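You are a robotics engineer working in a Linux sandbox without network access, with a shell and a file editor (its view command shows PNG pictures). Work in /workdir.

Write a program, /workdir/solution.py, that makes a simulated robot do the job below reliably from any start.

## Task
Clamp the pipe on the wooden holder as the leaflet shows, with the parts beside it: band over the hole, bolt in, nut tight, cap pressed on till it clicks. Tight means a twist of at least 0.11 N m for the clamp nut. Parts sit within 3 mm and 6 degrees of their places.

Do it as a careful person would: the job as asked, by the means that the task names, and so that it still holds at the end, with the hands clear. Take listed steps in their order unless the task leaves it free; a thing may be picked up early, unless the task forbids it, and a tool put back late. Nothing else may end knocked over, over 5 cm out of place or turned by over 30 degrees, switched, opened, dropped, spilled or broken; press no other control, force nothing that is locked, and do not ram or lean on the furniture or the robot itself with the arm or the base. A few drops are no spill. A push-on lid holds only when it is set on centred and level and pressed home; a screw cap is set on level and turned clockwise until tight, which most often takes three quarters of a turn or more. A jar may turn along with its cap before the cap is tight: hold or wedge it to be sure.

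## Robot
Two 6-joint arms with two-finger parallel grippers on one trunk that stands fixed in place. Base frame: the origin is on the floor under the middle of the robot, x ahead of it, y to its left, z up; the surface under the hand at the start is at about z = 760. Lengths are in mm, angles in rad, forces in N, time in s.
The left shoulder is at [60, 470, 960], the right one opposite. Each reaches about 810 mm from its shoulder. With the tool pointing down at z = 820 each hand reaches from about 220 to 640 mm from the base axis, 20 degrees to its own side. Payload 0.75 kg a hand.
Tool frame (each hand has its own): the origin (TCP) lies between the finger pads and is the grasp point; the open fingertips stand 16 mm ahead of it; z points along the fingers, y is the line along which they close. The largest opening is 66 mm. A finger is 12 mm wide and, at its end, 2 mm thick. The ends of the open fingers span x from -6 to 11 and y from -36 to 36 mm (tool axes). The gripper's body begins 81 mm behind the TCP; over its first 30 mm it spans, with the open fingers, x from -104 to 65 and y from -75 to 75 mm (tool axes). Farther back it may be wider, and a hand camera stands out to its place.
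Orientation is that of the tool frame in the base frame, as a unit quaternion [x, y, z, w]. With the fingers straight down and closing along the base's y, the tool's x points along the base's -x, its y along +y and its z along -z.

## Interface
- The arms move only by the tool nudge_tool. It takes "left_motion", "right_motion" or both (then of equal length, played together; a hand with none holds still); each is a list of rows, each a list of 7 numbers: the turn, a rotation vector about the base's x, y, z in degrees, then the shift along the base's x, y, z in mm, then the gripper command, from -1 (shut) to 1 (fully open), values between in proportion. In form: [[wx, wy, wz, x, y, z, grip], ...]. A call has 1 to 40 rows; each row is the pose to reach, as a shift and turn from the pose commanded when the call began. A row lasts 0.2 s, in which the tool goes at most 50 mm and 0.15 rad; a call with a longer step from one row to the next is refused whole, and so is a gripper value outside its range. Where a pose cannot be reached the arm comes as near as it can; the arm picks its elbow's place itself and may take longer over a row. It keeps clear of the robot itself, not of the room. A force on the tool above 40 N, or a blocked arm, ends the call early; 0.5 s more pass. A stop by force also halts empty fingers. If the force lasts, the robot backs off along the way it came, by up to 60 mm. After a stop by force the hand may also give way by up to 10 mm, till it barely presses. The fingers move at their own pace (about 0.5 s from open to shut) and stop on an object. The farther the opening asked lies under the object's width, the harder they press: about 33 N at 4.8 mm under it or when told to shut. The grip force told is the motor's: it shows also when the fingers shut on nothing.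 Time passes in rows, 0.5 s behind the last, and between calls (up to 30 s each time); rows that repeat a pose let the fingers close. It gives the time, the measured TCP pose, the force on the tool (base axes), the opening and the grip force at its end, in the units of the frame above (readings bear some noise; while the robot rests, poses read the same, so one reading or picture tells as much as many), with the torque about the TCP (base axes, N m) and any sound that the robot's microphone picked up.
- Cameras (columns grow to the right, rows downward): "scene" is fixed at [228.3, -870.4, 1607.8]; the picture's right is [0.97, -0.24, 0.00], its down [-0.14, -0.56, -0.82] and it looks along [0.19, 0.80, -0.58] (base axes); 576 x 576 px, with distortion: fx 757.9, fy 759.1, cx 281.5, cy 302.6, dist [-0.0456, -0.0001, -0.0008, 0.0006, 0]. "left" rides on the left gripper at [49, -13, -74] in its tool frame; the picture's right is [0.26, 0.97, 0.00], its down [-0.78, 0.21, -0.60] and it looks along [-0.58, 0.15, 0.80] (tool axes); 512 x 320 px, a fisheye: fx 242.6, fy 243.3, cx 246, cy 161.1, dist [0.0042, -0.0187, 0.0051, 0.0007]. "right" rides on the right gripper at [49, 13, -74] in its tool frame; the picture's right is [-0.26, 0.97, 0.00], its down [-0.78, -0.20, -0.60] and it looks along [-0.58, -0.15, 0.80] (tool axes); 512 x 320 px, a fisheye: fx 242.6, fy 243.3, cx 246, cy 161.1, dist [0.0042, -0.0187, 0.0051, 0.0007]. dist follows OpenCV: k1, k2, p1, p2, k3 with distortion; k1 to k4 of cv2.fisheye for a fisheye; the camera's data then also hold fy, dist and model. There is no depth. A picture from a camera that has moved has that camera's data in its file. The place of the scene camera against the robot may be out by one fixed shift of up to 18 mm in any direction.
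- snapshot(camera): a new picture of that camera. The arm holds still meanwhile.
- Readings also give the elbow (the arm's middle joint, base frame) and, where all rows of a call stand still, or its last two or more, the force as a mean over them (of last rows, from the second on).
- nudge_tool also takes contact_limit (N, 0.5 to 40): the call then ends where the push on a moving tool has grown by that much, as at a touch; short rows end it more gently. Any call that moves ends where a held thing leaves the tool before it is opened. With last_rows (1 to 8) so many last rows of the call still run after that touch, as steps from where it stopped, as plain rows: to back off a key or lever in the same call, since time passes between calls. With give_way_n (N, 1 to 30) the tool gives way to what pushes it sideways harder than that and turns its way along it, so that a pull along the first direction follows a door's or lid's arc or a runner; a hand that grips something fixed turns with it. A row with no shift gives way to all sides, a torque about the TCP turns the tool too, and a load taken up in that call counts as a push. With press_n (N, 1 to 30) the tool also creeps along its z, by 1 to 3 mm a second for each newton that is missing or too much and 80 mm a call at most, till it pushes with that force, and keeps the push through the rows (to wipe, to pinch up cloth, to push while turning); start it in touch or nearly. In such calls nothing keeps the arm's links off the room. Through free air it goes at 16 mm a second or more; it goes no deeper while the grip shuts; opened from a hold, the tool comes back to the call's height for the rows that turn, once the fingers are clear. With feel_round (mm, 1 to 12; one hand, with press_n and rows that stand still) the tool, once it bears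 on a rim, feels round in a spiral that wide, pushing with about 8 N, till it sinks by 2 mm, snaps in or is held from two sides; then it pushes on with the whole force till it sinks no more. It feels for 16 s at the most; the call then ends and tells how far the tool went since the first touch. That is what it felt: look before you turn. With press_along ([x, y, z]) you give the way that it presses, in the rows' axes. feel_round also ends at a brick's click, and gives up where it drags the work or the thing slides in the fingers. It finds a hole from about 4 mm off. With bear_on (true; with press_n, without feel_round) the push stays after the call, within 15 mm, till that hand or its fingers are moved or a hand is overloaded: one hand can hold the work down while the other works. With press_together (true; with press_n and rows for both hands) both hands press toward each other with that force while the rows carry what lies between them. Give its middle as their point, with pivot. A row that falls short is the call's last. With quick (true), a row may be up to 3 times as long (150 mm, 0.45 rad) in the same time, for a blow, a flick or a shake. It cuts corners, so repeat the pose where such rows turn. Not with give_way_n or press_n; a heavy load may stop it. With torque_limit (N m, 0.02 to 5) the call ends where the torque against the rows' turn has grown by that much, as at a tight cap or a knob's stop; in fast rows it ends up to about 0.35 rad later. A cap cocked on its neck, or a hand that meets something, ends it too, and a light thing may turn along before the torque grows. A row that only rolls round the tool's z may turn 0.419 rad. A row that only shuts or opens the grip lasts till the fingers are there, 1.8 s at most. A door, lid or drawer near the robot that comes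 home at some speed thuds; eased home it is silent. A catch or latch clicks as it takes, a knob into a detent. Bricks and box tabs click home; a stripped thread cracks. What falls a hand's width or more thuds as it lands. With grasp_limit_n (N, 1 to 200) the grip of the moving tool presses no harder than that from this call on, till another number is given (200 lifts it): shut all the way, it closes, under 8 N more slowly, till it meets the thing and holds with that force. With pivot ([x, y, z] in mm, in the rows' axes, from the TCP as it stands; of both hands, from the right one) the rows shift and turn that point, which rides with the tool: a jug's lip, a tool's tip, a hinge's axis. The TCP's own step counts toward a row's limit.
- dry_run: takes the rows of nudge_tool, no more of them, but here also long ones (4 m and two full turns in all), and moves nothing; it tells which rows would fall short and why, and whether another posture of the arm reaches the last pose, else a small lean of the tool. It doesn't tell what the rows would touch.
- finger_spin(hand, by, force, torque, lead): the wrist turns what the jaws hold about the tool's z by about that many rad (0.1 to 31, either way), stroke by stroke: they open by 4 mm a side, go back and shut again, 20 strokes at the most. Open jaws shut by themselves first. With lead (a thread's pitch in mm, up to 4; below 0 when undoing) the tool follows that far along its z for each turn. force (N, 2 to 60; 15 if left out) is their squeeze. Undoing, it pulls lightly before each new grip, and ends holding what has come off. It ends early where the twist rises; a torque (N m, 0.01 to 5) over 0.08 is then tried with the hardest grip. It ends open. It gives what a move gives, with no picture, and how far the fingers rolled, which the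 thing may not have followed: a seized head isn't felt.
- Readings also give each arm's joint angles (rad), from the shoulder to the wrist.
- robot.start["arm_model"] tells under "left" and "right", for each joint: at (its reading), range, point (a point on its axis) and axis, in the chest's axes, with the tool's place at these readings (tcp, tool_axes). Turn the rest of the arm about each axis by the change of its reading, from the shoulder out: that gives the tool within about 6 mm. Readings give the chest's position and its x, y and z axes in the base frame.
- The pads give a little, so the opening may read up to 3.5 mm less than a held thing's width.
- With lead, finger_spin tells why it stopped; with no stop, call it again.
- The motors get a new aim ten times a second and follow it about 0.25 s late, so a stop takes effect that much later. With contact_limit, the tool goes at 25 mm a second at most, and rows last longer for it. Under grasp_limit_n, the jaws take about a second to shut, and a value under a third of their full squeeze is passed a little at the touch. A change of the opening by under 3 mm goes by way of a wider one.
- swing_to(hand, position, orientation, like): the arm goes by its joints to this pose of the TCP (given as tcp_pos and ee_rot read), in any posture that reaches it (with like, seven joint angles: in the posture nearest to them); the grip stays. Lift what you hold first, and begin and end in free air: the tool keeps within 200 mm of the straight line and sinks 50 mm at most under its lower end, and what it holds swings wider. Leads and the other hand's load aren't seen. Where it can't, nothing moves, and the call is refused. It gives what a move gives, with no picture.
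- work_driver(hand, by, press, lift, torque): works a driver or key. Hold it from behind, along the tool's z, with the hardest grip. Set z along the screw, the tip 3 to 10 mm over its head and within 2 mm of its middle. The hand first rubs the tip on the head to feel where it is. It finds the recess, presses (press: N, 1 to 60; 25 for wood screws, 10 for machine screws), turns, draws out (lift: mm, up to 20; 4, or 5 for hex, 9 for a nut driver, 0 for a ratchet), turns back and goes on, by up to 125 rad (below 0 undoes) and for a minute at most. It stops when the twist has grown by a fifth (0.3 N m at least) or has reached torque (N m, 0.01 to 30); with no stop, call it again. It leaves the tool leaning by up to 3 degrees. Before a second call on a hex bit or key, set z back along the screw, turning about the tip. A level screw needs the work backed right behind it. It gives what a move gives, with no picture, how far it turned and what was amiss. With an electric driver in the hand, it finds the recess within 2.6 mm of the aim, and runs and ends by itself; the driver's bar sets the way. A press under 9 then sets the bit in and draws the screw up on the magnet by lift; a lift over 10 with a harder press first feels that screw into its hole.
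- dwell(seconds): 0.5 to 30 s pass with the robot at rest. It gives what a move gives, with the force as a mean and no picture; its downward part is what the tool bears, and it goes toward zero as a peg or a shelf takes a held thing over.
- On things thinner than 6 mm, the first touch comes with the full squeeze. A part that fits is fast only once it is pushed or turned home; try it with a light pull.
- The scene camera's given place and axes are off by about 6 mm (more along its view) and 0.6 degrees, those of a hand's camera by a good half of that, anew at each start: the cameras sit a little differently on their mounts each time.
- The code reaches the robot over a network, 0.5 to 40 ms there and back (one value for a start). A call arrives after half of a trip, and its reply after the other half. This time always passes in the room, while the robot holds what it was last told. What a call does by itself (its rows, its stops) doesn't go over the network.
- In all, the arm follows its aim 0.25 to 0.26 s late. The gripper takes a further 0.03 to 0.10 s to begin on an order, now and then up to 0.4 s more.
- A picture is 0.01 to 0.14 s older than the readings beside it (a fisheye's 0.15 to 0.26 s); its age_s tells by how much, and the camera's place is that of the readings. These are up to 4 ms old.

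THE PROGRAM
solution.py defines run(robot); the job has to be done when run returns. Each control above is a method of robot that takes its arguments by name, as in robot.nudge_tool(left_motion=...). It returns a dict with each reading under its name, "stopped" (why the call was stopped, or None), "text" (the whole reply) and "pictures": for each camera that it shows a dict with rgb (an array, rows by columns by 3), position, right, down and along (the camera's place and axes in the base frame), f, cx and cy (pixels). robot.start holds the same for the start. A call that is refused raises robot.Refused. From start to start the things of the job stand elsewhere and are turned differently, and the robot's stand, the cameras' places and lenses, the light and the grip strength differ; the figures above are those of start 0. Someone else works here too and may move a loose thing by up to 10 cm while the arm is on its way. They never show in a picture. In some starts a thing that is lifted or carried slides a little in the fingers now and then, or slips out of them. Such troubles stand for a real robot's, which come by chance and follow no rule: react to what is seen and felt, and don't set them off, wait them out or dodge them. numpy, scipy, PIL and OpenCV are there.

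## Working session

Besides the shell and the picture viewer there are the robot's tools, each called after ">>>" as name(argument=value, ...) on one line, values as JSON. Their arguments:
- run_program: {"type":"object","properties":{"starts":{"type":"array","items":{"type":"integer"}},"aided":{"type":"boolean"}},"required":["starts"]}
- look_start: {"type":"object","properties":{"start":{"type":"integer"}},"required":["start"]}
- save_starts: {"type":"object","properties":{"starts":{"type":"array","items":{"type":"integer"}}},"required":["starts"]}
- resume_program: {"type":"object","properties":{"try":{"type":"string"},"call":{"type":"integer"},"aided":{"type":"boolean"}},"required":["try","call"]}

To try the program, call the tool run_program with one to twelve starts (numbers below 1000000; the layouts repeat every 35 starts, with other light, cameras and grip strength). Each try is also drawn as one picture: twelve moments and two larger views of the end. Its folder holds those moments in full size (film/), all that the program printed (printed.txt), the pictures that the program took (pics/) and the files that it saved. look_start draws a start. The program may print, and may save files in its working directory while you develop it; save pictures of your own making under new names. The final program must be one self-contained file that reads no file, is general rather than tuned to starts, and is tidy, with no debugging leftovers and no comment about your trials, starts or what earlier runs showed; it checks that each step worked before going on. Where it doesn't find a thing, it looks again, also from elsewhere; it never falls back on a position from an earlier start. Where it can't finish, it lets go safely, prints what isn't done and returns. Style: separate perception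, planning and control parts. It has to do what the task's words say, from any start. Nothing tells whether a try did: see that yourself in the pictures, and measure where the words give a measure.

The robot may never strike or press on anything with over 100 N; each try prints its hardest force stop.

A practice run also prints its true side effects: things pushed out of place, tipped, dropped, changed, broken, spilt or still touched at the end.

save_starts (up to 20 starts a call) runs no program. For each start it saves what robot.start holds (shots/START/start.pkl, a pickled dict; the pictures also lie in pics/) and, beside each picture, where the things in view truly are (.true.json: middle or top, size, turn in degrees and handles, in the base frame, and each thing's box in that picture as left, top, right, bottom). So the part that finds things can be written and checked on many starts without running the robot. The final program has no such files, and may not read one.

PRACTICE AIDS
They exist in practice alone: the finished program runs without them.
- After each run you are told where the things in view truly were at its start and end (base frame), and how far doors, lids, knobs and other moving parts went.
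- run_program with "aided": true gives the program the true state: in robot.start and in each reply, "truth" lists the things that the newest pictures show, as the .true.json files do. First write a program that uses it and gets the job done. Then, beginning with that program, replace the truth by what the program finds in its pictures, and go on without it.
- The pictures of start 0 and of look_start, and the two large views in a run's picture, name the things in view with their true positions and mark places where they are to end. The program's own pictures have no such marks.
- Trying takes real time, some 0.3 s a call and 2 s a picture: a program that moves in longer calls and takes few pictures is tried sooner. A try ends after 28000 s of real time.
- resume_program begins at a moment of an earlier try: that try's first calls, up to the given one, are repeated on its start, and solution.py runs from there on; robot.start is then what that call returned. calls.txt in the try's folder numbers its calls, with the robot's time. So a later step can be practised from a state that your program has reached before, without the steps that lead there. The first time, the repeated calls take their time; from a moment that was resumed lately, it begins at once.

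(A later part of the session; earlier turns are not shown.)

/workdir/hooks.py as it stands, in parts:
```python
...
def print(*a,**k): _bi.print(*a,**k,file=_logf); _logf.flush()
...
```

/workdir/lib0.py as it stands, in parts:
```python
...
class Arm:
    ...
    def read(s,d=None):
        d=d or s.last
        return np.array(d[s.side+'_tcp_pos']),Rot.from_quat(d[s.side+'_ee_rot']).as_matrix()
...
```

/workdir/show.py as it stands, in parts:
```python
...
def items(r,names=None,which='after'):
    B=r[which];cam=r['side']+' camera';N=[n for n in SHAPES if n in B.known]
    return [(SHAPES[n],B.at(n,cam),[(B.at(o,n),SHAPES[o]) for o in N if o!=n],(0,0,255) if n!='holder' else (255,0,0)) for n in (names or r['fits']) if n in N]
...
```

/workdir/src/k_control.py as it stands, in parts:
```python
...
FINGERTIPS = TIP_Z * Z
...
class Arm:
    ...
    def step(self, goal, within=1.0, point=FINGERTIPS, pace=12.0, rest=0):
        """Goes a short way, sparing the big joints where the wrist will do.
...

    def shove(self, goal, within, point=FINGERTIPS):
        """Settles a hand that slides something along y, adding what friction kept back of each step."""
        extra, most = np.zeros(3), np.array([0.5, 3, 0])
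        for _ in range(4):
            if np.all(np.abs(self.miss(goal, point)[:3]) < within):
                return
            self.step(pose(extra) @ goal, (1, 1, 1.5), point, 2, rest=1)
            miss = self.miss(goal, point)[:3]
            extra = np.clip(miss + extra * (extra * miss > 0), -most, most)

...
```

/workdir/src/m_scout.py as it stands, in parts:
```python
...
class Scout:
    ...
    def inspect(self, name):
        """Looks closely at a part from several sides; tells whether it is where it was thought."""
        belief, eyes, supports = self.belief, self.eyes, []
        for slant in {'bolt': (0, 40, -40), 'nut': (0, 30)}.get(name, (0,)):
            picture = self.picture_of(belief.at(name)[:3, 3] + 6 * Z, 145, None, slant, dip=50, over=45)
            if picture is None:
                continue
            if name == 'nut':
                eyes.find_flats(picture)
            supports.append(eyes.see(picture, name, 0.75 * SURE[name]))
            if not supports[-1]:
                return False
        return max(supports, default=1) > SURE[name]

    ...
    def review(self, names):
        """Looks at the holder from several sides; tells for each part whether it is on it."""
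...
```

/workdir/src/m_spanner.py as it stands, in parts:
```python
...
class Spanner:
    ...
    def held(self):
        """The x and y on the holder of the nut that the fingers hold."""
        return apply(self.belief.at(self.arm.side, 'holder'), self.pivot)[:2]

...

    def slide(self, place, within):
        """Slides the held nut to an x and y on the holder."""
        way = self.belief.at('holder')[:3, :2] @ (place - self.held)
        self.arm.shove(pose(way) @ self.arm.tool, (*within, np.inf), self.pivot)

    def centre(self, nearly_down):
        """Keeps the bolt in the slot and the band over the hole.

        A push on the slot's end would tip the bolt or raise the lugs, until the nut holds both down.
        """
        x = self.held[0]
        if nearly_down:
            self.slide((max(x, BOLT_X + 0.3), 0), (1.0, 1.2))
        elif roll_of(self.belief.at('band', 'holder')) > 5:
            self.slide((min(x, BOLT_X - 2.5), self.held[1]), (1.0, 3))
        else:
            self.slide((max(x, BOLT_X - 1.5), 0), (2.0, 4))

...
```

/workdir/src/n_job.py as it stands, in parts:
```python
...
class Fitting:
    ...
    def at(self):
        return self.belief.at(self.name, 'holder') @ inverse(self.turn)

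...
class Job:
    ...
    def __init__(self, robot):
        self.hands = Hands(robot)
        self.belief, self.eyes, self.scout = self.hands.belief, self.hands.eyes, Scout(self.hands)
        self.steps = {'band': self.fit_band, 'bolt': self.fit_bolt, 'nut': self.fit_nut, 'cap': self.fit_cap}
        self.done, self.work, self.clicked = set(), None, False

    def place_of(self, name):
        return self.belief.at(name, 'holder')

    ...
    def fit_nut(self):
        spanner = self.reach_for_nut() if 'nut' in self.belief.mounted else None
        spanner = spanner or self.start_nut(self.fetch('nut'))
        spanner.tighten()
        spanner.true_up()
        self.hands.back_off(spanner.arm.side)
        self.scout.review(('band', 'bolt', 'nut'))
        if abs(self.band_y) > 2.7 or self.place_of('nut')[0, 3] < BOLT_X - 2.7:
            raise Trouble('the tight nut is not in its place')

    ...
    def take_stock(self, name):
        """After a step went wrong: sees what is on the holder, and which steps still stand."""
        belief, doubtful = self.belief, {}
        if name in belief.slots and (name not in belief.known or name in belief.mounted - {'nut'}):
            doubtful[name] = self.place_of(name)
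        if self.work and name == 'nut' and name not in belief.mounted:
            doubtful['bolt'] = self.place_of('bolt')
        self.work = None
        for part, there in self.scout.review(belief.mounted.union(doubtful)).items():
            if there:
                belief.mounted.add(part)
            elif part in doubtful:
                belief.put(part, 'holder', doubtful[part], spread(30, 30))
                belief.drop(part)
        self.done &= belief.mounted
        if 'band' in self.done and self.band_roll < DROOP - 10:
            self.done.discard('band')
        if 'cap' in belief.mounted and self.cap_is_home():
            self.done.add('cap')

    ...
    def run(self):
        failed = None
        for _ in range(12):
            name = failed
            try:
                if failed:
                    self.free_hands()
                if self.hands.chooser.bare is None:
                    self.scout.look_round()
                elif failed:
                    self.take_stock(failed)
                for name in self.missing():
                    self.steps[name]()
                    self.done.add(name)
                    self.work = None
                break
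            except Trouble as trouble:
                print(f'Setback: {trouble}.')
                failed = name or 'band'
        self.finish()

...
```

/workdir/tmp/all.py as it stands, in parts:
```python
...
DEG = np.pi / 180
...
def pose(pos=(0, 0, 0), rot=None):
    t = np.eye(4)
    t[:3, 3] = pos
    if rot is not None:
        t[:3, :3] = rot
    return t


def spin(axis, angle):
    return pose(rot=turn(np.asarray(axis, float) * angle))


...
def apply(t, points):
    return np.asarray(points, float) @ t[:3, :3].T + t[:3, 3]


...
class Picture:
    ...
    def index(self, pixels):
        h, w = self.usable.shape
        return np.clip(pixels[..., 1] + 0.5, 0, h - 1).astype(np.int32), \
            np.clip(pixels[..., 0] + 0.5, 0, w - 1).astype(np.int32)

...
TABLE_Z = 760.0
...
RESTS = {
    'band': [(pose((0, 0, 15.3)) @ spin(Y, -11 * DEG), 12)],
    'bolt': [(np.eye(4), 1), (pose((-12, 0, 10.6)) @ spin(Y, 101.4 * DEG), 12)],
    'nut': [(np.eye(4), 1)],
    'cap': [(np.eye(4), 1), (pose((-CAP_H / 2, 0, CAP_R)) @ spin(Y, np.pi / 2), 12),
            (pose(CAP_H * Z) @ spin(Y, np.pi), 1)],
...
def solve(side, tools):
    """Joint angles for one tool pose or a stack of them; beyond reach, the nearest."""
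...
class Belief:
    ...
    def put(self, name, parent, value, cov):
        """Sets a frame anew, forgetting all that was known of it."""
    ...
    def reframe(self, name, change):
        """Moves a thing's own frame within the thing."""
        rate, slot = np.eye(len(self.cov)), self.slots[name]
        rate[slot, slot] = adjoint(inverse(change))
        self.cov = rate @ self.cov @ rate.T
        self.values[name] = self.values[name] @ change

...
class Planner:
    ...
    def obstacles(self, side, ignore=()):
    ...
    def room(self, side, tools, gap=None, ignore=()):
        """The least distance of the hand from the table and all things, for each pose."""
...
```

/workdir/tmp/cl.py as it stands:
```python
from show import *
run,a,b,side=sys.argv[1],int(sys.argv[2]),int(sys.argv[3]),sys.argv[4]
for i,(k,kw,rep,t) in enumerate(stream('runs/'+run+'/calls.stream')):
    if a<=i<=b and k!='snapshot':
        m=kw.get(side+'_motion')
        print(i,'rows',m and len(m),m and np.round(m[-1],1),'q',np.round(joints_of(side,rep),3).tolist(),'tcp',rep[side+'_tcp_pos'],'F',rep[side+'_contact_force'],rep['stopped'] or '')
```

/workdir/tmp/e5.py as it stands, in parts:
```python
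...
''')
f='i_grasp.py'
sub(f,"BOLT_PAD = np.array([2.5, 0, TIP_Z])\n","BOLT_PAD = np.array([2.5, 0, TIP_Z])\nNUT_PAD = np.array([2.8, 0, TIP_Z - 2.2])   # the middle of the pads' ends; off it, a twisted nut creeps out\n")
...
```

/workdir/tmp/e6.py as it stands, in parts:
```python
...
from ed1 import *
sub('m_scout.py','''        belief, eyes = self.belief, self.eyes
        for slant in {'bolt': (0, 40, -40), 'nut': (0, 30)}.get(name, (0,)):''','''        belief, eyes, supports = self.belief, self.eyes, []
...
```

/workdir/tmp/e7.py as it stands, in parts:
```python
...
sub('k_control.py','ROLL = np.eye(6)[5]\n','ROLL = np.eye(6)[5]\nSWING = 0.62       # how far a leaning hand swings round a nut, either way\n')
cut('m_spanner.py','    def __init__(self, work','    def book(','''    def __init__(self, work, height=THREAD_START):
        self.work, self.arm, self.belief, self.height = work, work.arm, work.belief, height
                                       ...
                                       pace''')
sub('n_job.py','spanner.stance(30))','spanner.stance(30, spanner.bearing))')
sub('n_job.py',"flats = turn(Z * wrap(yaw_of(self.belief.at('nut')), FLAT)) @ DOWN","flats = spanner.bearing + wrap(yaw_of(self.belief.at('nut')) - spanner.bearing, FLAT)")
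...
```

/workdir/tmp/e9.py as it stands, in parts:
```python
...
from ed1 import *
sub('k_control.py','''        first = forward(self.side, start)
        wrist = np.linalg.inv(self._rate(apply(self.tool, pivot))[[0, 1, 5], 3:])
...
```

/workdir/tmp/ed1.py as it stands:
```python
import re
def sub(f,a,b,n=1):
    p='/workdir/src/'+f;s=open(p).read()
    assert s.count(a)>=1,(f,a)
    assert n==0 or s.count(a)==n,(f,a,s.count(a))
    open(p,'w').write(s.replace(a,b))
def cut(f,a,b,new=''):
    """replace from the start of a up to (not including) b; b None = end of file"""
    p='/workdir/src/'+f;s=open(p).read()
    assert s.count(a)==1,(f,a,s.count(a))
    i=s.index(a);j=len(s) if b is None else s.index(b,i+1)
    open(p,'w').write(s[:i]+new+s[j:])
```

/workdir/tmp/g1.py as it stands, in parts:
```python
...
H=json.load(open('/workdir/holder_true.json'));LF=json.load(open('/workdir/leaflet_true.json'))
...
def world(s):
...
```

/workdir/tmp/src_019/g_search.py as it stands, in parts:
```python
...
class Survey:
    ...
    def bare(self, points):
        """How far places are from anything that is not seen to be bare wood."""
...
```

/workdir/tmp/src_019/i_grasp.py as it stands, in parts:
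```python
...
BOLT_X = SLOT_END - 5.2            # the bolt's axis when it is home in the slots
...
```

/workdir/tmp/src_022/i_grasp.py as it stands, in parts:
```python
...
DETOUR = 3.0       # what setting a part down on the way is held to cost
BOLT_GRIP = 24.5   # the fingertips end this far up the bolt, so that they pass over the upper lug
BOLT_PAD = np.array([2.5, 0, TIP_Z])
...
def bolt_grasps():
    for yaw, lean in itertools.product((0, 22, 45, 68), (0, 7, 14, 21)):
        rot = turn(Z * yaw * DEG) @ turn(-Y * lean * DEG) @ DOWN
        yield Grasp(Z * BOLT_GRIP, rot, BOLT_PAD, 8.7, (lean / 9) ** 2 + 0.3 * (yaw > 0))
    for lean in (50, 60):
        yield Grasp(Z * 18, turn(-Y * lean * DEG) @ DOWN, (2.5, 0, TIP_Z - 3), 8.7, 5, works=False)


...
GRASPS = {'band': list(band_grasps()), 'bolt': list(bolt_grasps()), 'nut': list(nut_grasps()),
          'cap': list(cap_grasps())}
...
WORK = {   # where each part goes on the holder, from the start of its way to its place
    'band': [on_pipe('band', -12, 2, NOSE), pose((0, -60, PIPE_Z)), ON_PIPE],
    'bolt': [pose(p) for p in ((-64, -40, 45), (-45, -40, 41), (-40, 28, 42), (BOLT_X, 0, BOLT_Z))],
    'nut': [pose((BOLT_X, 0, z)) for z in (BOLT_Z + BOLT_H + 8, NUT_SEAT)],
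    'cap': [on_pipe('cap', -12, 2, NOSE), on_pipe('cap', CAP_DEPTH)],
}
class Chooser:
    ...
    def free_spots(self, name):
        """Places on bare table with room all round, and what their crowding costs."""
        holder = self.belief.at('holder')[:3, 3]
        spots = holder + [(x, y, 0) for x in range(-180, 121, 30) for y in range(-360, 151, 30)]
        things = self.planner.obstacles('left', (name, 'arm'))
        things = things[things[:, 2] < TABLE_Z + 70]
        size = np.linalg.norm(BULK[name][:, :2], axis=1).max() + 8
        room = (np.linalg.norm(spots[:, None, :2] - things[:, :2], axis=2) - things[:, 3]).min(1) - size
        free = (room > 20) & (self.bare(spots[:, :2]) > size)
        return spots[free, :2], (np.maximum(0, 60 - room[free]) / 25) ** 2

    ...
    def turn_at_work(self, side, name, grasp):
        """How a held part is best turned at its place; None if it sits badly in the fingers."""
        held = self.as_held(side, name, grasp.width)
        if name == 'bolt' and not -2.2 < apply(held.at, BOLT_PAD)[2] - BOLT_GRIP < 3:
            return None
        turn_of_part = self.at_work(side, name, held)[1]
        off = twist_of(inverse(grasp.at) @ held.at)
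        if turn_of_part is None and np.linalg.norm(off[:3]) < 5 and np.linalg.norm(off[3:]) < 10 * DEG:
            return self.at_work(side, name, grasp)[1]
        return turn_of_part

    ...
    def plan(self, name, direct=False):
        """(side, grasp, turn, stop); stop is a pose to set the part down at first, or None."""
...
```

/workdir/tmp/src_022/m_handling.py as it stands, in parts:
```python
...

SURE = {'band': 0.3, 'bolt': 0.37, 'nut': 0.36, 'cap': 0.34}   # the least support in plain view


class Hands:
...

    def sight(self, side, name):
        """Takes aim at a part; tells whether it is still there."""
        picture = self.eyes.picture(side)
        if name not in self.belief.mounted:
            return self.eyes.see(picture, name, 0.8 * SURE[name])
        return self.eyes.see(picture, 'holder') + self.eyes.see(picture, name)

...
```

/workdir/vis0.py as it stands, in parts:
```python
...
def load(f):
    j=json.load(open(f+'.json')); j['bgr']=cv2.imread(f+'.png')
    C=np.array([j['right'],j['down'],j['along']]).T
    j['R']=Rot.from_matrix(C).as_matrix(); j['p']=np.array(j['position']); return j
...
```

```bash
cd /workdir && grep -n "FIT_\|Setback\|PICK\|PUT_DOWN" runs/024_start12/log.txt | head -20; cat tmp/y3.py | head -30
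```

```text
22:FIT_BAND  #30 t103
26:PICK right band #32 t114
34:PUT_DOWN right #45 t132
43:PICK right band #58 t168
71:FIT_BOLT  #97 t260
77:PICK right bolt #105 t287
85:PUT_DOWN right #118 t304
94:PICK left bolt #132 t334
112:Setback: no arm can bring the bolt to its place.
119:FIT_BOLT  #177 t448
125:Setback: no arm can bring the bolt to its place.
132:FIT_BOLT  #191 t487
138:Setback: no arm can bring the bolt to its place.
145:FIT_BOLT  #205 t527
151:Setback: no arm can bring the bolt to its place.
158:FIT_BOLT  #219 t564
164:Setback: no arm can bring the bolt to its place.
171:FIT_BOLT  #233 t604
177:Setback: no arm can bring the bolt to its place.
184:FIT_BOLT  #247 t648
from show import *
import glob,collections
for d in sorted(glob.glob('runs/02[1234]_start*')):
    out=[];lastb=None
    for x in stream(d+'/pics.stream'):
        if x['kind']=='pic':
            pic=x
        elif x['name']=='bolt':
            b=Belief();b.__dict__.update(x['after']);b.cov=np.zeros((6*len(b.slots),)*2)
            s=b.parents['bolt']
            if s in SIDES and 'lift' in pic['where']:
                a=Belief();a.__dict__.update(pic['before'])
                out.append('%.1f>%.1f'%(apply(a.at(s,'bolt'),BOLT_PAD)[2],apply(b.at(s,'bolt'),BOLT_PAD)[2]))
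            if s in SIDES and 'shove_band' in pic['where'] and 'watch_band' in pic['where']: lastb=apply(b.at(s,'bolt'),BOLT_PAD)[2]
    print(d[5:],out,lastb and round(lastb,1),end=' | ')
```

```bash
cd /workdir && sed -n 77,111p runs/024_start12/log.txt | cut -c1-160; ./py tmp/cl.py 024_start12 136 146 left
```

```text
PICK right bolt #105 t287
  #108 r bolt ok 0.62 n68 d0.8/1 (-153.6 -200.3 0.2) t0 y40 E(0.7 -0.6 0.2) T t0 y133
  #110 r bolt ok 0.61 n68 d0.2/1 (-153.6 -200.4 0.2) t0 y41 E(0.7 -0.6 0.2) T t0 y133
  #113 r bolt ok 0.56 n68 d0.3/0 (-153.6 -200.3 0.2) t0 y41 E(0.7 -0.6 0.2) T t0 y133
  #114 settle r True n1 q2 1.64 (-1.1 -1.0 -1.0)(-0.5 0.0 0.5) F(-3 -4 1)
  #115 step r (-0.0 0.0 -0.0)(-0.3 -0.1 0.5) F(-2 -3 2) tip(-151.7 -198.6 25.7)
  #116 set_gap r 7.5 f 32.8
  #118 r bolt ok 0.42 n32 d1.4/2 (-153.1 -200.1 33.8) t2 y41 E(1.0 -0.9 -0.2) T t1 y133 slip(1 -0 -0 1 -2 -0)
PUT_DOWN right #118 t304
  #120 r bolt ok 0.47 n32 d0.5/1 (-180.5 -117.8 25.6) t0 y0 E(0.7 -1.1 -0.4) T t2 y92 slip(1 -0 -0 -1 -2 -0)
  #121 line r (-0.2 0.8 -0.0)(-0.0 -0.1 0.4) F(1 2 3) tip(-178.9 -118.0 31.8)
  #122 line r (-0.1 0.4 1.7)(0.2 -0.0 -0.1) F(0 -2 6) tip(-179.0 -117.6 24.5)
INSPECT bolt #125 t319
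  #128 r bolt ok 0.58 n68 d0.8/3 (-181.4 -117.4 0.2) t0 y3 E(0.9 -0.7 0.2) T t0 y92
  #130 r bolt ok 0.52 n69 d0.5/0 (-181.5 -117.2 0.2) t0 y3 E(0.8 -0.5 0.2) T t0 y92
  #132 r bolt ok 0.49 n68 d1.2/3 (-181.6 -117.5 0.2) t0 y0 E(0.7 -0.8 0.2) T t0 y92
  #132 plan bolt ('left', 9, False)
PICK left bolt #132 t334
  #136 l bolt ok 0.49 n69 d1.6/0 (-181.3 -117.2 0.2) t0 y-90 E(1.0 -0.5 0.2) T t0 y92
  #138 l bolt ok 0.47 n68 d1.3/0 (-181.4 -117.3 0.3) t0 y-90 E(0.9 -0.6 0.3) T t0 y92
  #141 l bolt ok 0.46 n67 d0.6/1 (-181.4 -117.2 0.3) t0 y-89 E(0.9 -0.5 0.3) T t0 y92
  #142 step l (-0.3 -0.5 0.5)(0.1 -0.2 -0.3) F(-2 4 2) tip(-179.9 -119.4 26.6)
  #145 settle l True n3 q2 0.86 (0.1 -0.4 0.8)(0.0 -0.2 0.0) F(4 -9 0)
  MOVED bolt [335.0, -57.0, 775.0] -> [356.0, -42.0, 768.0] 133.0 103 at #146
  #146 set_gap l 0.0 f 25.9
INSPECT bolt #148 t359
  #151 r bolt NO 0.09 n69 d0.0/0 (-181.4 -117.2 0.3) t0 y-89 E(-20.1 -15.5 7.3) T t103 y133
SEARCH  #151 t371
  #161 l holder ok 0.52 n106 d3.3/0 
  #164 find bolt 0.52 ('(-172 -112 11)', 'T', '(-161 -102 8)') n5
INSPECT bolt #164 t410
  #166 r bolt ok 0.49 n54 d1.3/0 (-171.4 -111.3 10.9) t102 y35 E(1.9 -1.1 -0.1) T t103 y133
  #168 r bolt ok 0.44 n60 d0.7/0 (-171.5 -111.0 10.9) t102 y35 E(1.8 -0.8 -0.1) T t103 y133
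  #170 r bolt ok 0.39 n60 d1.1/0 (-171.6 -111.0 10.8) t102 y35 E(1.7 -0.9 -0.2) T t103 y133
  #170 plan bolt None
137 rows 5 [  0.7   0.5   1.1   7.    3.4 -44.9   0.1] q [-1.108, 0.923, 0.85, 0.04, 1.239, -0.311] tcp [332.4, -59.1, 835.8] F [0.4, -2.2, 3.0] 
139 rows 3 [ -0.    0.1   0.    1.5  -1.  -16.    0.1] q [-1.107, 0.951, 0.85, 0.04, 1.211, -0.311] tcp [333.5, -60.3, 819.6] F [1.4, -2.8, 2.8] 
140 rows 1 [-1.2 -0.7 -0.7 -1.6 -6.  12.  -0.3] q [-1.107, 0.951, 0.853, 0.042, 1.206, -0.311] tcp [334.1, -60.6, 819.0] F [3.3, -5.7, -0.1] 
142 rows 4 [  1.    0.4   1.4   0.1   2.5 -18.1  -0.3] q [-1.107, 0.963, 0.853, 0.047, 1.196, -0.332] tcp [334.7, -60.4, 811.3] F [-2.4, 4.1, 2.0] 
143 rows 1 [-0.7 -0.4  0.1  0.7 -1.6  9.7 -0.3] q [-1.107, 0.963, 0.853, 0.047, 1.199, -0.337] tcp [334.6, -59.6, 811.1] F [0.5, -0.8, -1.7] 
144 rows 1 [-0.1  0.  -0.   0.1 -0.2 -0.1 -0.3] q [-1.107, 0.963, 0.853, 0.047, 1.203, -0.337] tcp [334.4, -59.2, 811.2] F [-3.2, 6.3, -2.3] 
145 rows 1 [ 0.2  0.1 -0.  -0.6  1.4 -3.7 -0.3] q [-1.107, 0.963, 0.857, 0.047, 1.19, -0.337] tcp [335.1, -60.2, 810.6] F [4.5, -9.3, 0.1] 
146 rows 3 [-0.4 -0.2 -0.1  1.2 -1.9  3.1 -1. ] q [-1.107, 0.96, 0.857, 0.045, 1.194, -0.337] tcp [334.2, -60.0, 812.3] F [-5.5, 9.5, -1.2] 
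```

```bash
cd /workdir && for d in runs/02[0-4]_start*; do echo "$(basename $d) $(grep -c '^PICK' $d/log.txt) picks; $(grep -E 'slipped out' $d/log.txt | sed 's/Setback: the //; s/ slipped out of the fingers.//' | tr '\n' ' ') | $(grep -E 'Not done|clamped|CAPPED' $d/log.txt | head -1)"; done
```

```text
020_start0 5 picks;  | The pipe is clamped.
020_start18 2 picks; bolt  | CAPPED
020_start27 3 picks;  | CAPPED
020_start3 6 picks;  | The pipe is clamped.
020_start33 4 picks;  | The pipe is clamped.
020_start5 5 picks;  | The pipe is clamped.
021_start11 7 picks;  | The pipe is clamped.
021_start14 4 picks;  | The pipe is clamped.
021_start18 4 picks;  | The pipe is clamped.
021_start2 3 picks;  | CAPPED
021_start25 5 picks; band  | CAPPED
021_start4 7 picks;  | The pipe is clamped.
022_start11 4 picks;  | 
022_start12 9 picks;  | The pipe is clamped.
022_start2 4 picks;  | CAPPED
022_start25 8 picks; band  | The pipe is clamped.
022_start34 5 picks;  | The pipe is clamped.
022_start5 6 picks; band  | The pipe is clamped.
023_start11 5 picks;  | The pipe is clamped.
023_start12 7 picks;  | The pipe is clamped.
023_start2 4 picks;  | CAPPED
023_start25 7 picks; band  | The pipe is clamped.
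023_start5 5 picks; bolt  | The pipe is clamped.
023_start6 5 picks;  | The pipe is clamped.
024_start1 5 picks;  | The pipe is clamped.
024_start12 4 picks;  | Not done: bolt, nut, cap.
024_start2 6 picks;  | The pipe is clamped.
024_start22 7 picks; bolt  | The pipe is clamped.
024_start7 5 picks;  | The pipe is clamped.
024_start8 5 picks;  | The pipe is clamped.
```

```bash
cd /workdir && for d in 020_start18 021_start25 022_start25 022_start5 023_start25 023_start5 024_start22; do echo "== $d"; grep -B4 -A0 "slipped out" runs/$d/log.txt | cut -c1-140;  grep -A40 "slipped out" runs/$d/log.txt | grep -m2 " find "| cut -c1-140; done
```

```text
== 020_start18
  #220 r band ok 0.34 n205 d0.1/0 (0.0 -8.5 49.3) r9.4 y0 E(0.5 0.2 -0.1) T t9 y0
  #219 l bolt ok 0.37 n41 d1.1/1 (-38.0 -10.7 40.8) t2 y-1 E(-2.1 -2.3 2.8) T t24 y87 slip(-3 0 1 7 -17 0)
  #220 r bolt NO 0.23 n63 d0.0/0 (-38.0 -10.7 40.8) t2 y-1 E(-2.1 -2.3 2.8) T t24 y87 slip(-3 0 1 7 -17 0)
  #221 nudge_tool: stopped in row 16 (left hand): the held thing left the tool; the commanded pose is now the measured one
Setback: the bolt slipped out of the fingers.
  #242 find bolt 0.31 ('(-127 72 11)', 'T', '(-49 -13 53)') n5
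  #246 find bolt 0.33 ('(-139 75 11)', 'T', '(-49 -13 53)') n7
== 021_start25
  #72 step l (-2.0 0.9 -0.4)(-0.3 -0.4 -0.1) F(-6 8 3) tip(-39.9 -191.9 12.0)
  #74 settle l True n2 q2 0.68 (0.0 0.6 0.2)(-0.6 -1.2 -0.1) F(1 -3 -1)
  #75 set_gap l 31.3 f 33.5
  #76 nudge_tool: stopped in row 6 (left hand): the held thing left the tool; the commanded pose is now the measured one
Setback: the band slipped out of the fingers.
  #91 find band 0.75 ('(-31 -206 16)', 'T', '(-44 -213 13)') n5
== 022_start25
  #79 set_gap l 31.3 f 33.2
  #81 l band ok 0.55 n65 d1.6/1 (-30.6 -206.4 49.9) r-10.0 y5 E(1.0 0.1 0.1) T t10 y5 slip(-1 1 1 1 1 0)
SLIP_ON  #81 t220
  #82 nudge_tool: stopped in row 14 (left hand): the held thing left the tool; the commanded pose is now the measured one
Setback: the band slipped out of the fingers.
  #106 find band 0.71 ('(-8 -208 16)', 'T', '(-24 -204 13)') n5
== 022_start5
  #61 r band ok 0.39 n169 d0.8/1 (32.8 -161.2 15.6) r-11.0 y-21 E(-0.6 -1.0 -0.6) T t11 y-20
  #64 r band ok 0.39 n159 d0.4/0 (32.7 -161.2 15.6) r-11.0 y-21 E(-0.6 -1.0 -0.6) T t11 y-20
  #65 step r (-0.8 -0.3 -1.4)(0.1 -0.2 0.5) F(-4 -2 3) tip(24.2 -182.3 9.0)
  #66 set_gap r 31.6 f 23.2
Setback: the band slipped out of the fingers.
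  #86 find band 0.71 ('(31 -161 16)', 'T', '(16 -157 13)') n5
== 023_start25
  #51 set_gap r 31.5 f 33.2
  #53 r band ok 0.39 n166 d0.8/2 (67.2 -243.9 51.8) r-11.7 y-6 E(1.0 -0.4 -0.4) T t11 y-5 slip(0 -1 0 2 -0 -1)
PUT_DOWN right #53 t177
  #54 nudge_tool: stopped in row 7 (right hand): the held thing left the tool; the commanded pose is now the measured one
Setback: the band slipped out of the fingers.
  #78 find band 0.71 ('(53 -269 16)', 'T', '(38 -262 13)') n6
== 023_start5
  #106 r bolt ok 0.48 n68 d0.5/1 (-77.9 -94.8 0.4) t0 y-27 E(0.3 -1.0 0.4) T t0 y154
  #107 step r (-0.2 -0.1 -0.6)(-0.3 0.0 0.1) F(-3 -2 2) tip(-76.5 -93.3 25.8)
  #108 set_gap r 7.9 f 23.0
  #109 nudge_tool: stopped in row 6 (right hand): the held thing left the tool; the commanded pose is now the measured one
Setback: the bolt slipped out of the fingers.
  #131 find bolt 0.70 ('(-78 -94 0)', 'T', '(-79 -92 15)') n6
== 024_start22
  #121 settle l True n1 q2 0.86 (-1.2 0.4 0.6)(0.2 0.1 0.0) F(7 -8 -1)
  #122 set_gap l 7.6 f 32.6
  #124 l bolt ok 0.41 n34 d0.9/3 (-131.8 -187.9 35.7) t3 y-33 E(1.8 -0.0 -0.3) T t1 y48 slip(0 1 -1 1 -2 0)
  #125 nudge_tool: stopped in row 12 (left hand): the held thing left the tool; the commanded pose is now the measured one
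Setback: the bolt slipped out of the fingers.
  #144 find bolt 0.44 ('(-112 -145 11)', 'T', '(-124 -155 8)') n5
  #148 find bolt 0.48 ('(-112 -147 11)', 'T', '(-124 -155 8)') n7
```

```bash
cd /workdir && cp -r src tmp/src_024 && cat > tmp/e8.py <<'EOF'
exec(open('/workdir/tmp/ed1.py').read())
# bolt grip lower, lying bolt holds, edge cost
sub('i_grasp.py',"BOLT_GRIP = 24.5   # the fingertips end this far up the bolt, so that they pass over the upper lug",
    "BOLT_GRIP = 23.8   # the fingertips end this far up the bolt, so that they pass over the upper lug")
sub('i_grasp.py',"not -2.2 < apply(held.at, BOLT_PAD)[2] - BOLT_GRIP < 3:","not -1.6 < apply(held.at, BOLT_PAD)[2] - BOLT_GRIP < 3.6:")
sub('i_grasp.py',"for lean in (50, 60):","for lean in (50, 60, 80, 101, -101):")
sub('i_grasp.py',"""        free = (room > 20) & (self.bare(spots[:, :2]) > size)
        return spots[free, :2], (np.maximum(0, 60 - room[free]) / 25) ** 2""",
"""        bare = self.bare(spots[:, :2]) - size
        free = (room > 20) & (bare > 0)
        return spots[free, :2], (np.maximum(0, 60 - room[free]) / 25) ** 2 \\
            + (np.maximum(0, 40 - bare[free]) / 25) ** 2""")
# support of a lying bolt
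sub('m_handling.py',"""SURE = {'band': 0.3, 'bolt': 0.37, 'nut': 0.36, 'cap': 0.34}   # the least support in plain view

""","""SURE = {'band': 0.3, 'bolt': 0.37, 'nut': 0.36, 'cap': 0.34}   # the least support in plain view

""")
sub('m_handling.py',"""    def sight(self, side, name):""","""    def sure(self, name):
        \"\"\"The support that a loose part has at the least; less of a lying bolt's shape is known.\"\"\"
        return SURE[name] * (0.8 if name == 'bolt' and self.belief.at(name)[2, 2] < 0.5 else 1)

    def sight(self, side, name):""")
sub('m_handling.py',"0.8 * SURE[name])","0.8 * self.sure(name))")
sub('m_scout.py',"0.75 * SURE[name]))","0.75 * self.hands.sure(name)))")
sub('m_scout.py',"max(supports, default=1) > SURE[name]","max(supports, default=1) > self.hands.sure(name)")
# push the bolt home harder once the nut holds it
sub('k_control.py',"""    def shove(self, goal, within, point=FINGERTIPS):
        \"\"\"Settles a hand that slides something along y, adding what friction kept back of each step.\"\"\"
        extra, most = np.zeros(3), np.array([0.5, 3, 0])
""","""    def shove(self, goal, within, point=FINGERTIPS, most=(0.5, 3, 0)):
        \"\"\"Settles a hand that slides something, adding up to most mm that friction kept back of a step.\"\"\"
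        extra = np.zeros(3)
""")
sub('k_control.py',"(extra * miss > 0), -most, most)","(extra * miss > 0), np.negative(most), most)")
sub('m_spanner.py',"""    def slide(self, place, within):""","""    def slide(self, place, within, **how):""")
sub('m_spanner.py',"(*within, np.inf), self.pivot)","(*within, np.inf), self.pivot, **how)")
sub('m_spanner.py',"self.slide((max(x, BOLT_X + 0.3), 0), (1.0, 1.2))","self.slide((max(x, BOLT_X + 0.3), 0), (1.0, 1.2), most=(3, 3, 0))")
# a nut lost at the bolt is felt for
sub('n_job.py',"""        for part, there in self.scout.review(belief.mounted.union(doubtful)).items():
            if there:""","""        seen = self.scout.review(belief.mounted.union(doubtful))
        if 'nut' in doubtful:   # it shows poorly on the bolt, so the fingers will feel for it there
            seen['nut'] = seen.get('bolt') and np.linalg.norm(doubtful['nut'] - WORK['nut'][0]) < 25
        for part, there in seen.items():
            if there:""")
sub('n_job.py',"np.linalg.norm(doubtful['nut'] - WORK['nut'][0]) < 25","np.linalg.norm((doubtful['nut'] - WORK['nut'][0])[:3, 3]) < 25")
# tolerance grows with the tries
sub('n_job.py',"""        if abs(self.band_y) > 2.7 or self.place_of('nut')[0, 3] < BOLT_X - 2.7:
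""","""        allowed = next(self.nut_allowances, 2.9)
        if abs(self.band_y) > allowed or self.place_of('nut')[0, 3] < BOLT_X - allowed:
""")
sub('n_job.py',"""        self.done, self.work, self.clicked = set(), None, False
""","""        self.done, self.work, self.clicked = set(), None, False
        self.nut_allowances = iter((2.1, 2.5))   # a first result near the limit is bettered
""")
sub('n_job.py',"for _ in range(12):\n            name = failed","for _ in range(16):\n            name = failed")
EOF
python3 tmp/e8.py && cat tmp/g1.py && cat dev.py | head -60
```

```text
import sys;sys.path.insert(0,'/workdir')
from dev import *
class R0: pass
H=json.load(open('/workdir/holder_true.json'));LF=json.load(open('/workdir/leaflet_true.json'))
NAMES={'band':'steel band clamp','bolt':'short carriage bolt','nut':'clamp nut','cap':'white end cap','socket':'tall socket'}
def true_pose(n,t):
    at=pose((*t['centre'][:2],TABLE_Z))@spin(Z,(t['yaw']+90*(n in('band','leaflet','nut')))*DEG)
    if n=='leaflet': return at
    at=at@RESTS[n][0][0]
    if n=='band': at[:2,3]+=16*at[:2,0]
    return at
def world(s):
    r=R0();r.start=pickle.load(open(f'/workdir/shots/{s}/start.pkl','rb'))
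    B=Belief();A={k:Arm(r,B,k) for k in SIDES};P=Planner(B,A);C=Chooser(B,P)
    T={t['name']:t for c in('scene','left','right') for t in json.load(open(f'/workdir/shots/{s}/pics/000_{c}.true.json'))['things']}
    B.put('holder',None,pose((*H[s][:2],TABLE_Z)),np.eye(6))
    for n,w in NAMES.items(): B.put(n,None,true_pose(n,T[w]),np.eye(6))
    B.put('leaflet',None,true_pose('leaflet',T['clamp leaflet']) if 'clamp leaflet' in T else B.at('holder')@pose((*LF[s][:2],0))@spin(Z,LF[s][2]),np.eye(6))
    C.bare=lambda p:np.minimum(p[:,0]-(H[s][0]-200),p[:,1]+400)
    return B,A,P,C
if __name__=='__main__':
  for s in (sys.argv[1:] or H):
    B,A,P,C=world(s);o='%2s %s'%(s,np.round(H[s][:2]));t0=time.time()
    for n in('band','bolt','nut','cap'):
        o+=' |'
        for k in range(4):
            p=C.plan(n)
            if p is None: o+=' NONE';break
            side,g,al,stop=p;B.reframe(n,al);tool=B.at(n)@g.at
            o+=' %s%d q%.2f'%(side[0],GRASPS[n].index(g),solve(side,tool)[2])
            if stop is None:
                c,al=C.at_work(side,n,g);o+=' w%.2f c%.1f'%(solve(side,B.at('holder')@WORK[n]@al@g.at)[:,2].min(),c)
                B.put(n,None,B.at('holder')@WORK[n][-1],np.eye(6));break
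            o+=' >%s%s'%((stop[:2,3]-H[s][:2]).round().astype(int),'' if stop[2,2]>.9 else 'LYING' if stop[2,2]>-.5 else 'UP');B.put(n,None,stop,np.eye(6))
    print(o,'%.0fs'%(time.time()-t0),flush=True)
import glob,json,pickle,os,time
_src=''.join(open(f).read() for f in sorted(glob.glob('/workdir/src/[a-z]_*.py')))
exec(compile(_src,'/workdir/tmp/all.py','exec'))
open('/workdir/tmp/all.py','w').write(_src)
np.set_printoptions(precision=2,suppress=True,linewidth=200)
def loadpic(f):
    j=json.load(open(f+'.json')); j['rgb']=cv2.imread(f+'.png')[...,::-1].copy(); return j
def draw(pic,items,sc=3,crop=None,size=None,label='',rot=True):
    """items: (solids, at, others[, colour])"""
    im=cv2.resize(pic.rgb[...,::-1].copy(),None,fx=sc,fy=sc,interpolation=cv2.INTER_CUBIC);allp=[]
    for it in items:
        e=Edges(it[0],inverse(it[1])[:3,3],it[2]);px=pic.project(apply(it[1],e.points));ok=pic.shows(px);allp.append(px)
        for p,o in zip(px,ok):
            cv2.circle(im,tuple(int(v) for v in ((p+.5)*sc-.5)*16),int(16*1.0),(it[3] if len(it)>3 else (0,0,255)) if o else (120,120,0),-1,cv2.LINE_AA,4)
    if crop is not None:
        c=np.vstack(allp[:1]).mean(0) if crop is True else crop
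        im=cv2.getRectSubPix(im,(int(size[0]),int(size[1])),tuple(float(v) for v in np.round((np.array(c)+.5)*sc)+.5))
    if rot: im=im[::-1,::-1].copy()
    cv2.putText(im,label,(3,14),0,0.5,(0,0,0),3);cv2.putText(im,label,(3,14),0,0.5,(0,255,255),1)
    return im
def sheet(ims,cols,out='/workdir/tmp/a.png'):
    ims=list(ims)
    while len(ims)%cols: ims.append(ims[0]*0)
    cv2.imwrite(out,np.vstack([np.hstack(ims[i:i+cols]) for i in range(0,len(ims),cols)]))
def calibrate_geometry(make,g,free,data,iters=4,verbose=True):
    """data: list of dict(pic,at,prior,cov,others,args); make(g,*args)->solids"""
    for it in range(iters):
        H=np.eye(len(free))*0.3;b=np.zeros(len(free));sup=[]
        for d in data:
            args=d.get('args',());S=make(g,*args);oth=d.get('others',())
            f=refine(d['pic'],S,d['at'],d['prior'],d['cov'],oth);d['at']=f.at;d['fit']=f;sup.append(f.support)
            eye=inverse(f.at)[:3,3];e=Edges(S,eye,oth);e.keep(d['pic'].shows(d['pic'].project(apply(f.at,e.points))))
            px,n,mo=linearise(d['pic'],e,f.at);rate=np.einsum('ni,nij->nj',n,mo)
            off,st=edge_candidates(d['pic'],e,px,n,5);bel=st/(1+(off/(2.5 if it<iters-2 else 1.3))**2)**2;k=bel.argmax(1);i=np.arange(len(k));w=bel[i,k]*e.weights;r=off[i,k]
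            J=[]
            for name in free:
                g2=dict(g);g2[name]+=0.002;S2=make(g2,*args)
                P=np.vstack([x[0] for s in S2 if s.weight for x in s.edges(eye)]);P0=np.vstack([x[0] for s in S if s.weight for x in s.edges(eye)])
                if len(P)!=len(P0): J.append(np.zeros(len(px)));continue
                idx=np.abs(e.points[:,None]-P0[None]).sum(2).argmin(1) if name==free[0] or 'idx' not in d else d['idx'];d['idx']=idx
                J.append(np.einsum('ni,ni->n',d['pic'].project(apply(f.at,P[idx]))-px,n)/0.002)
            d.pop('idx',None)
            J=np.array(J).T;Wp=np.linalg.inv(d['cov']);away=twist_of(inverse(d['prior'])@f.at)
            A=rate.T@(rate*w[:,None])+Wp;B=rate.T@(J*w[:,None]);a=rate.T@(w*r)-Wp@away
            H+=J.T@(J*w[:,None])-B.T@np.linalg.solve(A,B);b+=J.T@(w*r)-B.T@np.linalg.solve(A,a)
        s=np.linalg.solve(H,b)
        for n_,v in zip(free,s): g[n_]+=float(v)
        if verbose: print(it,'sup %.3f'%np.mean(sup),'step %.2f'%np.abs(s).max())
    print(' '.join('%s=%.2f(%.2f)'%(n_,g[n_],v) for n_,v in zip(free,np.sqrt(np.diag(np.linalg.inv(H))))))
    return g
def nominal_mount(side):
    sg=1 if side=='left' else -1
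    al=np.array([-0.577,0.153*sg,0.8023]);rt=np.array([0.256*sg,0.9667,0])
    return pose([48.4,-13*sg,-73.6],Rotation.from_matrix(np.array([rt,np.cross(al,rt),al]).T).as_matrix())
def handpic(f,gap=66.1,mount=None):
    side='left' if 'left' in os.path.basename(f) else 'right'
    pic=Picture(loadpic(f))
    if mount is None:
        M=nominal_mount(side);mount=inverse(locate(pic,finger_edges(gap),inverse(M),carried(M,spread(2.8,0.3))).at);pic._maps={}
    mask_fingers(pic,mount,gap);pic.mount=mount;pic.side=side
```

```bash
cd /workdir && cat > tmp/e9.py <<'EOF'
exec(open('/workdir/tmp/ed1.py').read())
sub('i_grasp.py',"""        bare = self.bare(spots[:, :2]) - size
        free = (room > 20) & (bare > 0)
        return spots[free, :2], (np.maximum(0, 60 - room[free]) / 25) ** 2 \\
            + (np.maximum(0, 40 - bare[free]) / 25) ** 2""","""        bare = self.bare(spots[:, :2])
        free = (room > 20) & (bare > size)
        return spots[free, :2], (np.maximum(0, np.array([60 - room, 55 - bare])[:, free] / 25) ** 2).sum(0)""")
EOF
python3 tmp/e9.py; cat > tmp/g2.py <<'EOF'
from g1 import *
rng=np.random.default_rng(int(sys.argv[3]) if len(sys.argv)>3 else 0)
n,way=sys.argv[1],int(sys.argv[2]);none=0
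for k in range(24):
    s=rng.choice(list(H));B,A,P,C=world(s)
    for m in ('band','bolt','nut','cap'):
        if m==n: break
        B.put(m,None,B.at('holder')@WORK[m][-1],np.eye(6))
    while True:
        p=B.at(n)[:2,3]+rng.uniform(-60,60,2)
        th=P.obstacles('left',(n,'arm'))
        if (np.linalg.norm(th[:,:2]-p,axis=1)-th[:,3]).min()>28 and p[0]>325: break
    yaw=rng.uniform(-180,180);B.put(n,None,pose((*p,TABLE_Z))@spin(Z,yaw*DEG)@RESTS[n][way][0],np.eye(6))
    o='%2s %s %4.0f'%(s,(p-H[s][:2]).round(),yaw);t0=time.time()
    for k in range(5):
        p=C.plan(n)
        if p is None: o+=' NONE';none+=1;break
        side,g,al,stop=p;B.reframe(n,al);tool=B.at(n)@g.at
        o+=' %s%d q%.2f'%(side[0],GRASPS[n].index(g),solve(side,tool)[2])
        if stop is None: break
        o+=' >%s%s'%((stop[:2,3]-H[s][:2]).round().astype(int),'' if stop[2,2]>.9 else 'LYING' if stop[2,2]>-.5 else 'UP');B.put(n,None,stop,np.eye(6))
    print(o,'%.0fs'%(time.time()-t0),flush=True)
print('none',none)
EOF
cat py; cd tmp; (../py g2.py bolt 1 > o1.txt &  ../py g2.py cap 1 > o2.txt; wait); cat o1.txt o2.txt
```

```text
#!/bin/bash
export OMP_NUM_THREADS=1 PYTHONPATH=$PYTHONPATH:/workdir
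exec python3 "$@"
29 [-169. -209.] -174 r17 q1.96 >[-150 -120] l1 q0.99 1s
22 [-121. -161.]   16 l19 q0.75 >[-160  144]LYING l17 q1.68 >[-150 -150] l0 q1.01 2s
19 [-104. -198.]  129 NONE 3s
32 [-141.   19.]   15 l19 q1.73 >[-160  144]LYING l17 q1.85 >[-150   90] l0 q1.99 3s
 2 [ -92. -135.] -135 NONE 3s
10 [-139.  -89.]   42 l19 q1.06 >[-160  144]LYING l17 q1.62 >[-150 -120] l1 q0.99 1s
26 [-158.  -97.]   68 l19 q1.13 >[-160  144]LYING l17 q1.62 >[-150 -120] l1 q0.99 2s
13 [ -30. -218.]   80 r19 q1.41 >[-130 -306]LYING r17 q1.30 >[-150  -90] l1 q1.03 3s
29 [-164. -155.]  140 r17 q1.06 >[-150 -120] l1 q0.99 1s
17 [-92.  85.]  -66 l19 q1.40 >[-160  144]LYING l17 q1.53 >[-150  -90] l10 q1.14 1s
 2 [-125.  -58.]   77 r19 q1.10 >[-130 -306]LYING r17 q1.20 >[-120  -90] l11 q0.85 2s
 6 [-111. -178.]  148 r17 q2.01 >[-120 -210] r5 q2.14 1s
19 [-133. -175.]    9 r17 q1.17 >[   0 -360] r10 q1.97 1s
19 [-139. -188.]  173 r17 q2.17 >[   0 -360] r10 q1.97 1s
 1 [-129.  -98.]  172 r17 q1.17 >[-150  -90] l0 q1.08 1s
19 [-132. -160.] -112 NONE 2s
12 [-191. -190.]   37 r19 q1.71 >[-132 -360]LYING r17 q1.30 >[-150 -120] l10 q0.93 1s
23 [ -95. -139.]   -0 r19 q1.14 >[-130 -366]LYING r17 q1.23 >[-150  -30] l2 q1.33 1s
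18 [ -68. -160.] -154 r17 q1.85 >[-150  -90] l0 q1.26 1s
26 [-164. -115.] -121 l19 q0.95 >[-160  144]LYING l17 q1.62 >[-150 -120] l1 q0.99 3s
 8 [-115.  -20.]  -14 l19 q1.22 >[-160  144]LYING l17 q1.76 >[-150  -90] l1 q1.03 2s
23 [-149.  -53.] -147 l17 q0.82 >[-150  -90] l2 q0.95 1s
 1 [-106.  -94.]   -4 l19 q0.77 >[-160  144]LYING l17 q1.62 >[-150  150] l0 q2.00 2s
19 [ -84. -177.]  167 r17 q1.97 >[   0 -360] r10 q1.97 1s
none 3
29 [-124. -272.] -174 r13 q1.90 0s
22 [  -3. -186.]  129 r14 q0.77 >[-157 -138]LYING l2 q1.00 1s
18 [-116. -270.]  131 r4 q1.60 0s
 1 [   6. -356.]  -28 r3 q0.97 0s
13 [-132. -142.]   53 r3 q1.07 0s
 0 [-104. -183.]  179 r13 q1.46 0s
28 [-105. -221.]   68 r3 q1.39 0s
34 [-126. -385.]   80 r2 q1.68 >[-134 -180]LYING l2 q1.00 1s
29 [-119. -218.]  140 r4 q1.36 0s
17 [  -3. -181.]   26 r2 q0.91 1s
 8 [  27. -354.]  -39 r4 q1.07 0s
10 [  15. -344.]   44 r2 q1.20 >[-132 -367]LYING r4 q1.13 1s
 1 [  41. -297.]  -94 r4 q1.33 0s
 2 [-103. -241.]  -59 r4 q1.70 0s
19 [-97. -84.]   93 r3 q1.19 0s
 5 [ -51. -277.]  103 r4 q1.56 0s
 2 [-120. -162.]  156 r14 q1.59 0s
14 [-101. -174.] -175 l14 q0.96 0s
 4 [   5. -179.] -126 r12 q0.74 >[-138 -113]LYING l15 q1.16 1s
30 [ -21. -186.]  116 r3 q0.92 0s
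 7 [-110. -225.]  152 r14 q1.93 0s
16 [-135. -196.]  -21 r4 q0.96 0s
 5 [-105. -253.]   41 r4 q1.30 0s
32 [-104. -163.] -174 r13 q1.56 0s
none 0
```

```bash
cd /workdir && cat mont.py | head -20; python3 mont.py tmp/a.png 0.6 3 0 shots/6/pics/000_scene.png shots/19/pics/000_scene.png shots/34/pics/000_scene.png shots/33/pics/000_scene.png shots/2/pics/000_scene.png shots/4/pics/000_scene.png; python3 -c "
import json
for s in (6,19,34,33,2,4):
    T={t['name']:t for c in('scene','left','right') for t in json.load(open(f'/workdir/shots/{s}/pics/000_{c}.true.json'))['things']}
    print(s,[(k,v.get('centre',v.get('top')),v.get('size')) for k,v in T.items() if k not in ('steel band clamp','short carriage bolt','clamp nut','tall socket','clamp leaflet')])
"
```

```text
import sys,cv2,numpy as np
# usage: mont.py out scale cols rot files...
out,sc,cols,rot=sys.argv[1],float(sys.argv[2]),int(sys.argv[3]),int(sys.argv[4])
ims=[]
for f in sys.argv[5:]:
    im=cv2.imread(f)
    if rot: im=im[::-1,::-1].copy()
    im=cv2.resize(im,None,fx=sc,fy=sc,interpolation=cv2.INTER_CUBIC if sc>=1 else cv2.INTER_AREA)
    cv2.putText(im,f.split('/')[-1][:-4],(4,16),0,0.5,(0,255,255),1)
    ims.append(im)
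H=max(i.shape[0] for i in ims);W=max(i.shape[1] for i in ims)
ims=[np.pad(i,((0,H-i.shape[0]),(0,W-i.shape[1]),(0,0))) for i in ims]
while len(ims)%cols: ims.append(ims[0]*0)
cv2.imwrite(out,np.vstack([np.hstack(ims[i:i+cols]) for i in range(0,len(ims),cols)]))
6 [('white end cap', [474.0, -239.0, 773.0], [33.0, 33.0, 27.0])]
19 [('white end cap', [316.0, -70.0, 773.0], [33.0, 33.0, 27.0]), ('spare repair clamp sprung half', [376.0, -681.0, 990.0], None), ('spare repair clamp', [370.0, -682.0, 965.0], [76.0, 55.0, 15.0])]
34 [('white end cap', [405.0, -132.0, 773.0], [33.0, 33.0, 27.0]), ('spare repair clamp sprung half', [426.0, -481.0, 990.0], None), ('spare repair clamp', [420.0, -482.0, 965.0], [76.0, 55.0, 15.0])]
33 [('white end cap', [400.0, -256.0, 773.0], [33.0, 33.0, 27.0])]
2 [('white end cap', [369.0, -178.0, 773.0], [33.0, 33.0, 27.0]), ('spare repair clamp sprung half', [426.0, -681.0, 990.0], None), ('spare repair clamp', [420.0, -682.0, 965.0], [76.0, 55.0, 15.0])]
4 [('white end cap', [515.0, -24.0, 773.0], [33.0, 33.0, 27.0]), ('3/8 inch hex nut', [438.0, -594.0, 968.0], [14.0, 17.0, 8.0]), ('carriage bolt', [440.0, -597.0, 968.0], [20.0, 20.0, 43.0]), ('small 7/16 inch socket', [550.0, -630.0, 974.0], [17.0, 17.0, 28.0]), ('sanding block', [430.0, -810.0, 975.0], [110.0, 62.0, 30.0]), ('large 3/4 inch socket', [550.0, -690.0, 974.0], [25.0, 25.0, 28.0]), ('spare repair clamp sprung half', [476.0, -481.0, 990.0], None), ('top tool cabinet drawer', [456.0, -720.0, 872.0], None), ('marker pen', [420.0, -950.0, 969.0], [135.0, 20.0, 18.0]), ('torch', [580.0, -880.0, 982.0], [167.0, 44.0, 44.0]), ('steel parts dish', [670.0, -490.0, 981.0], [150.0, 146.0, 42.0]), ('wire brush', [710.0, -750.0, 980.0], [266.0, 30.0, 40.0])]
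```

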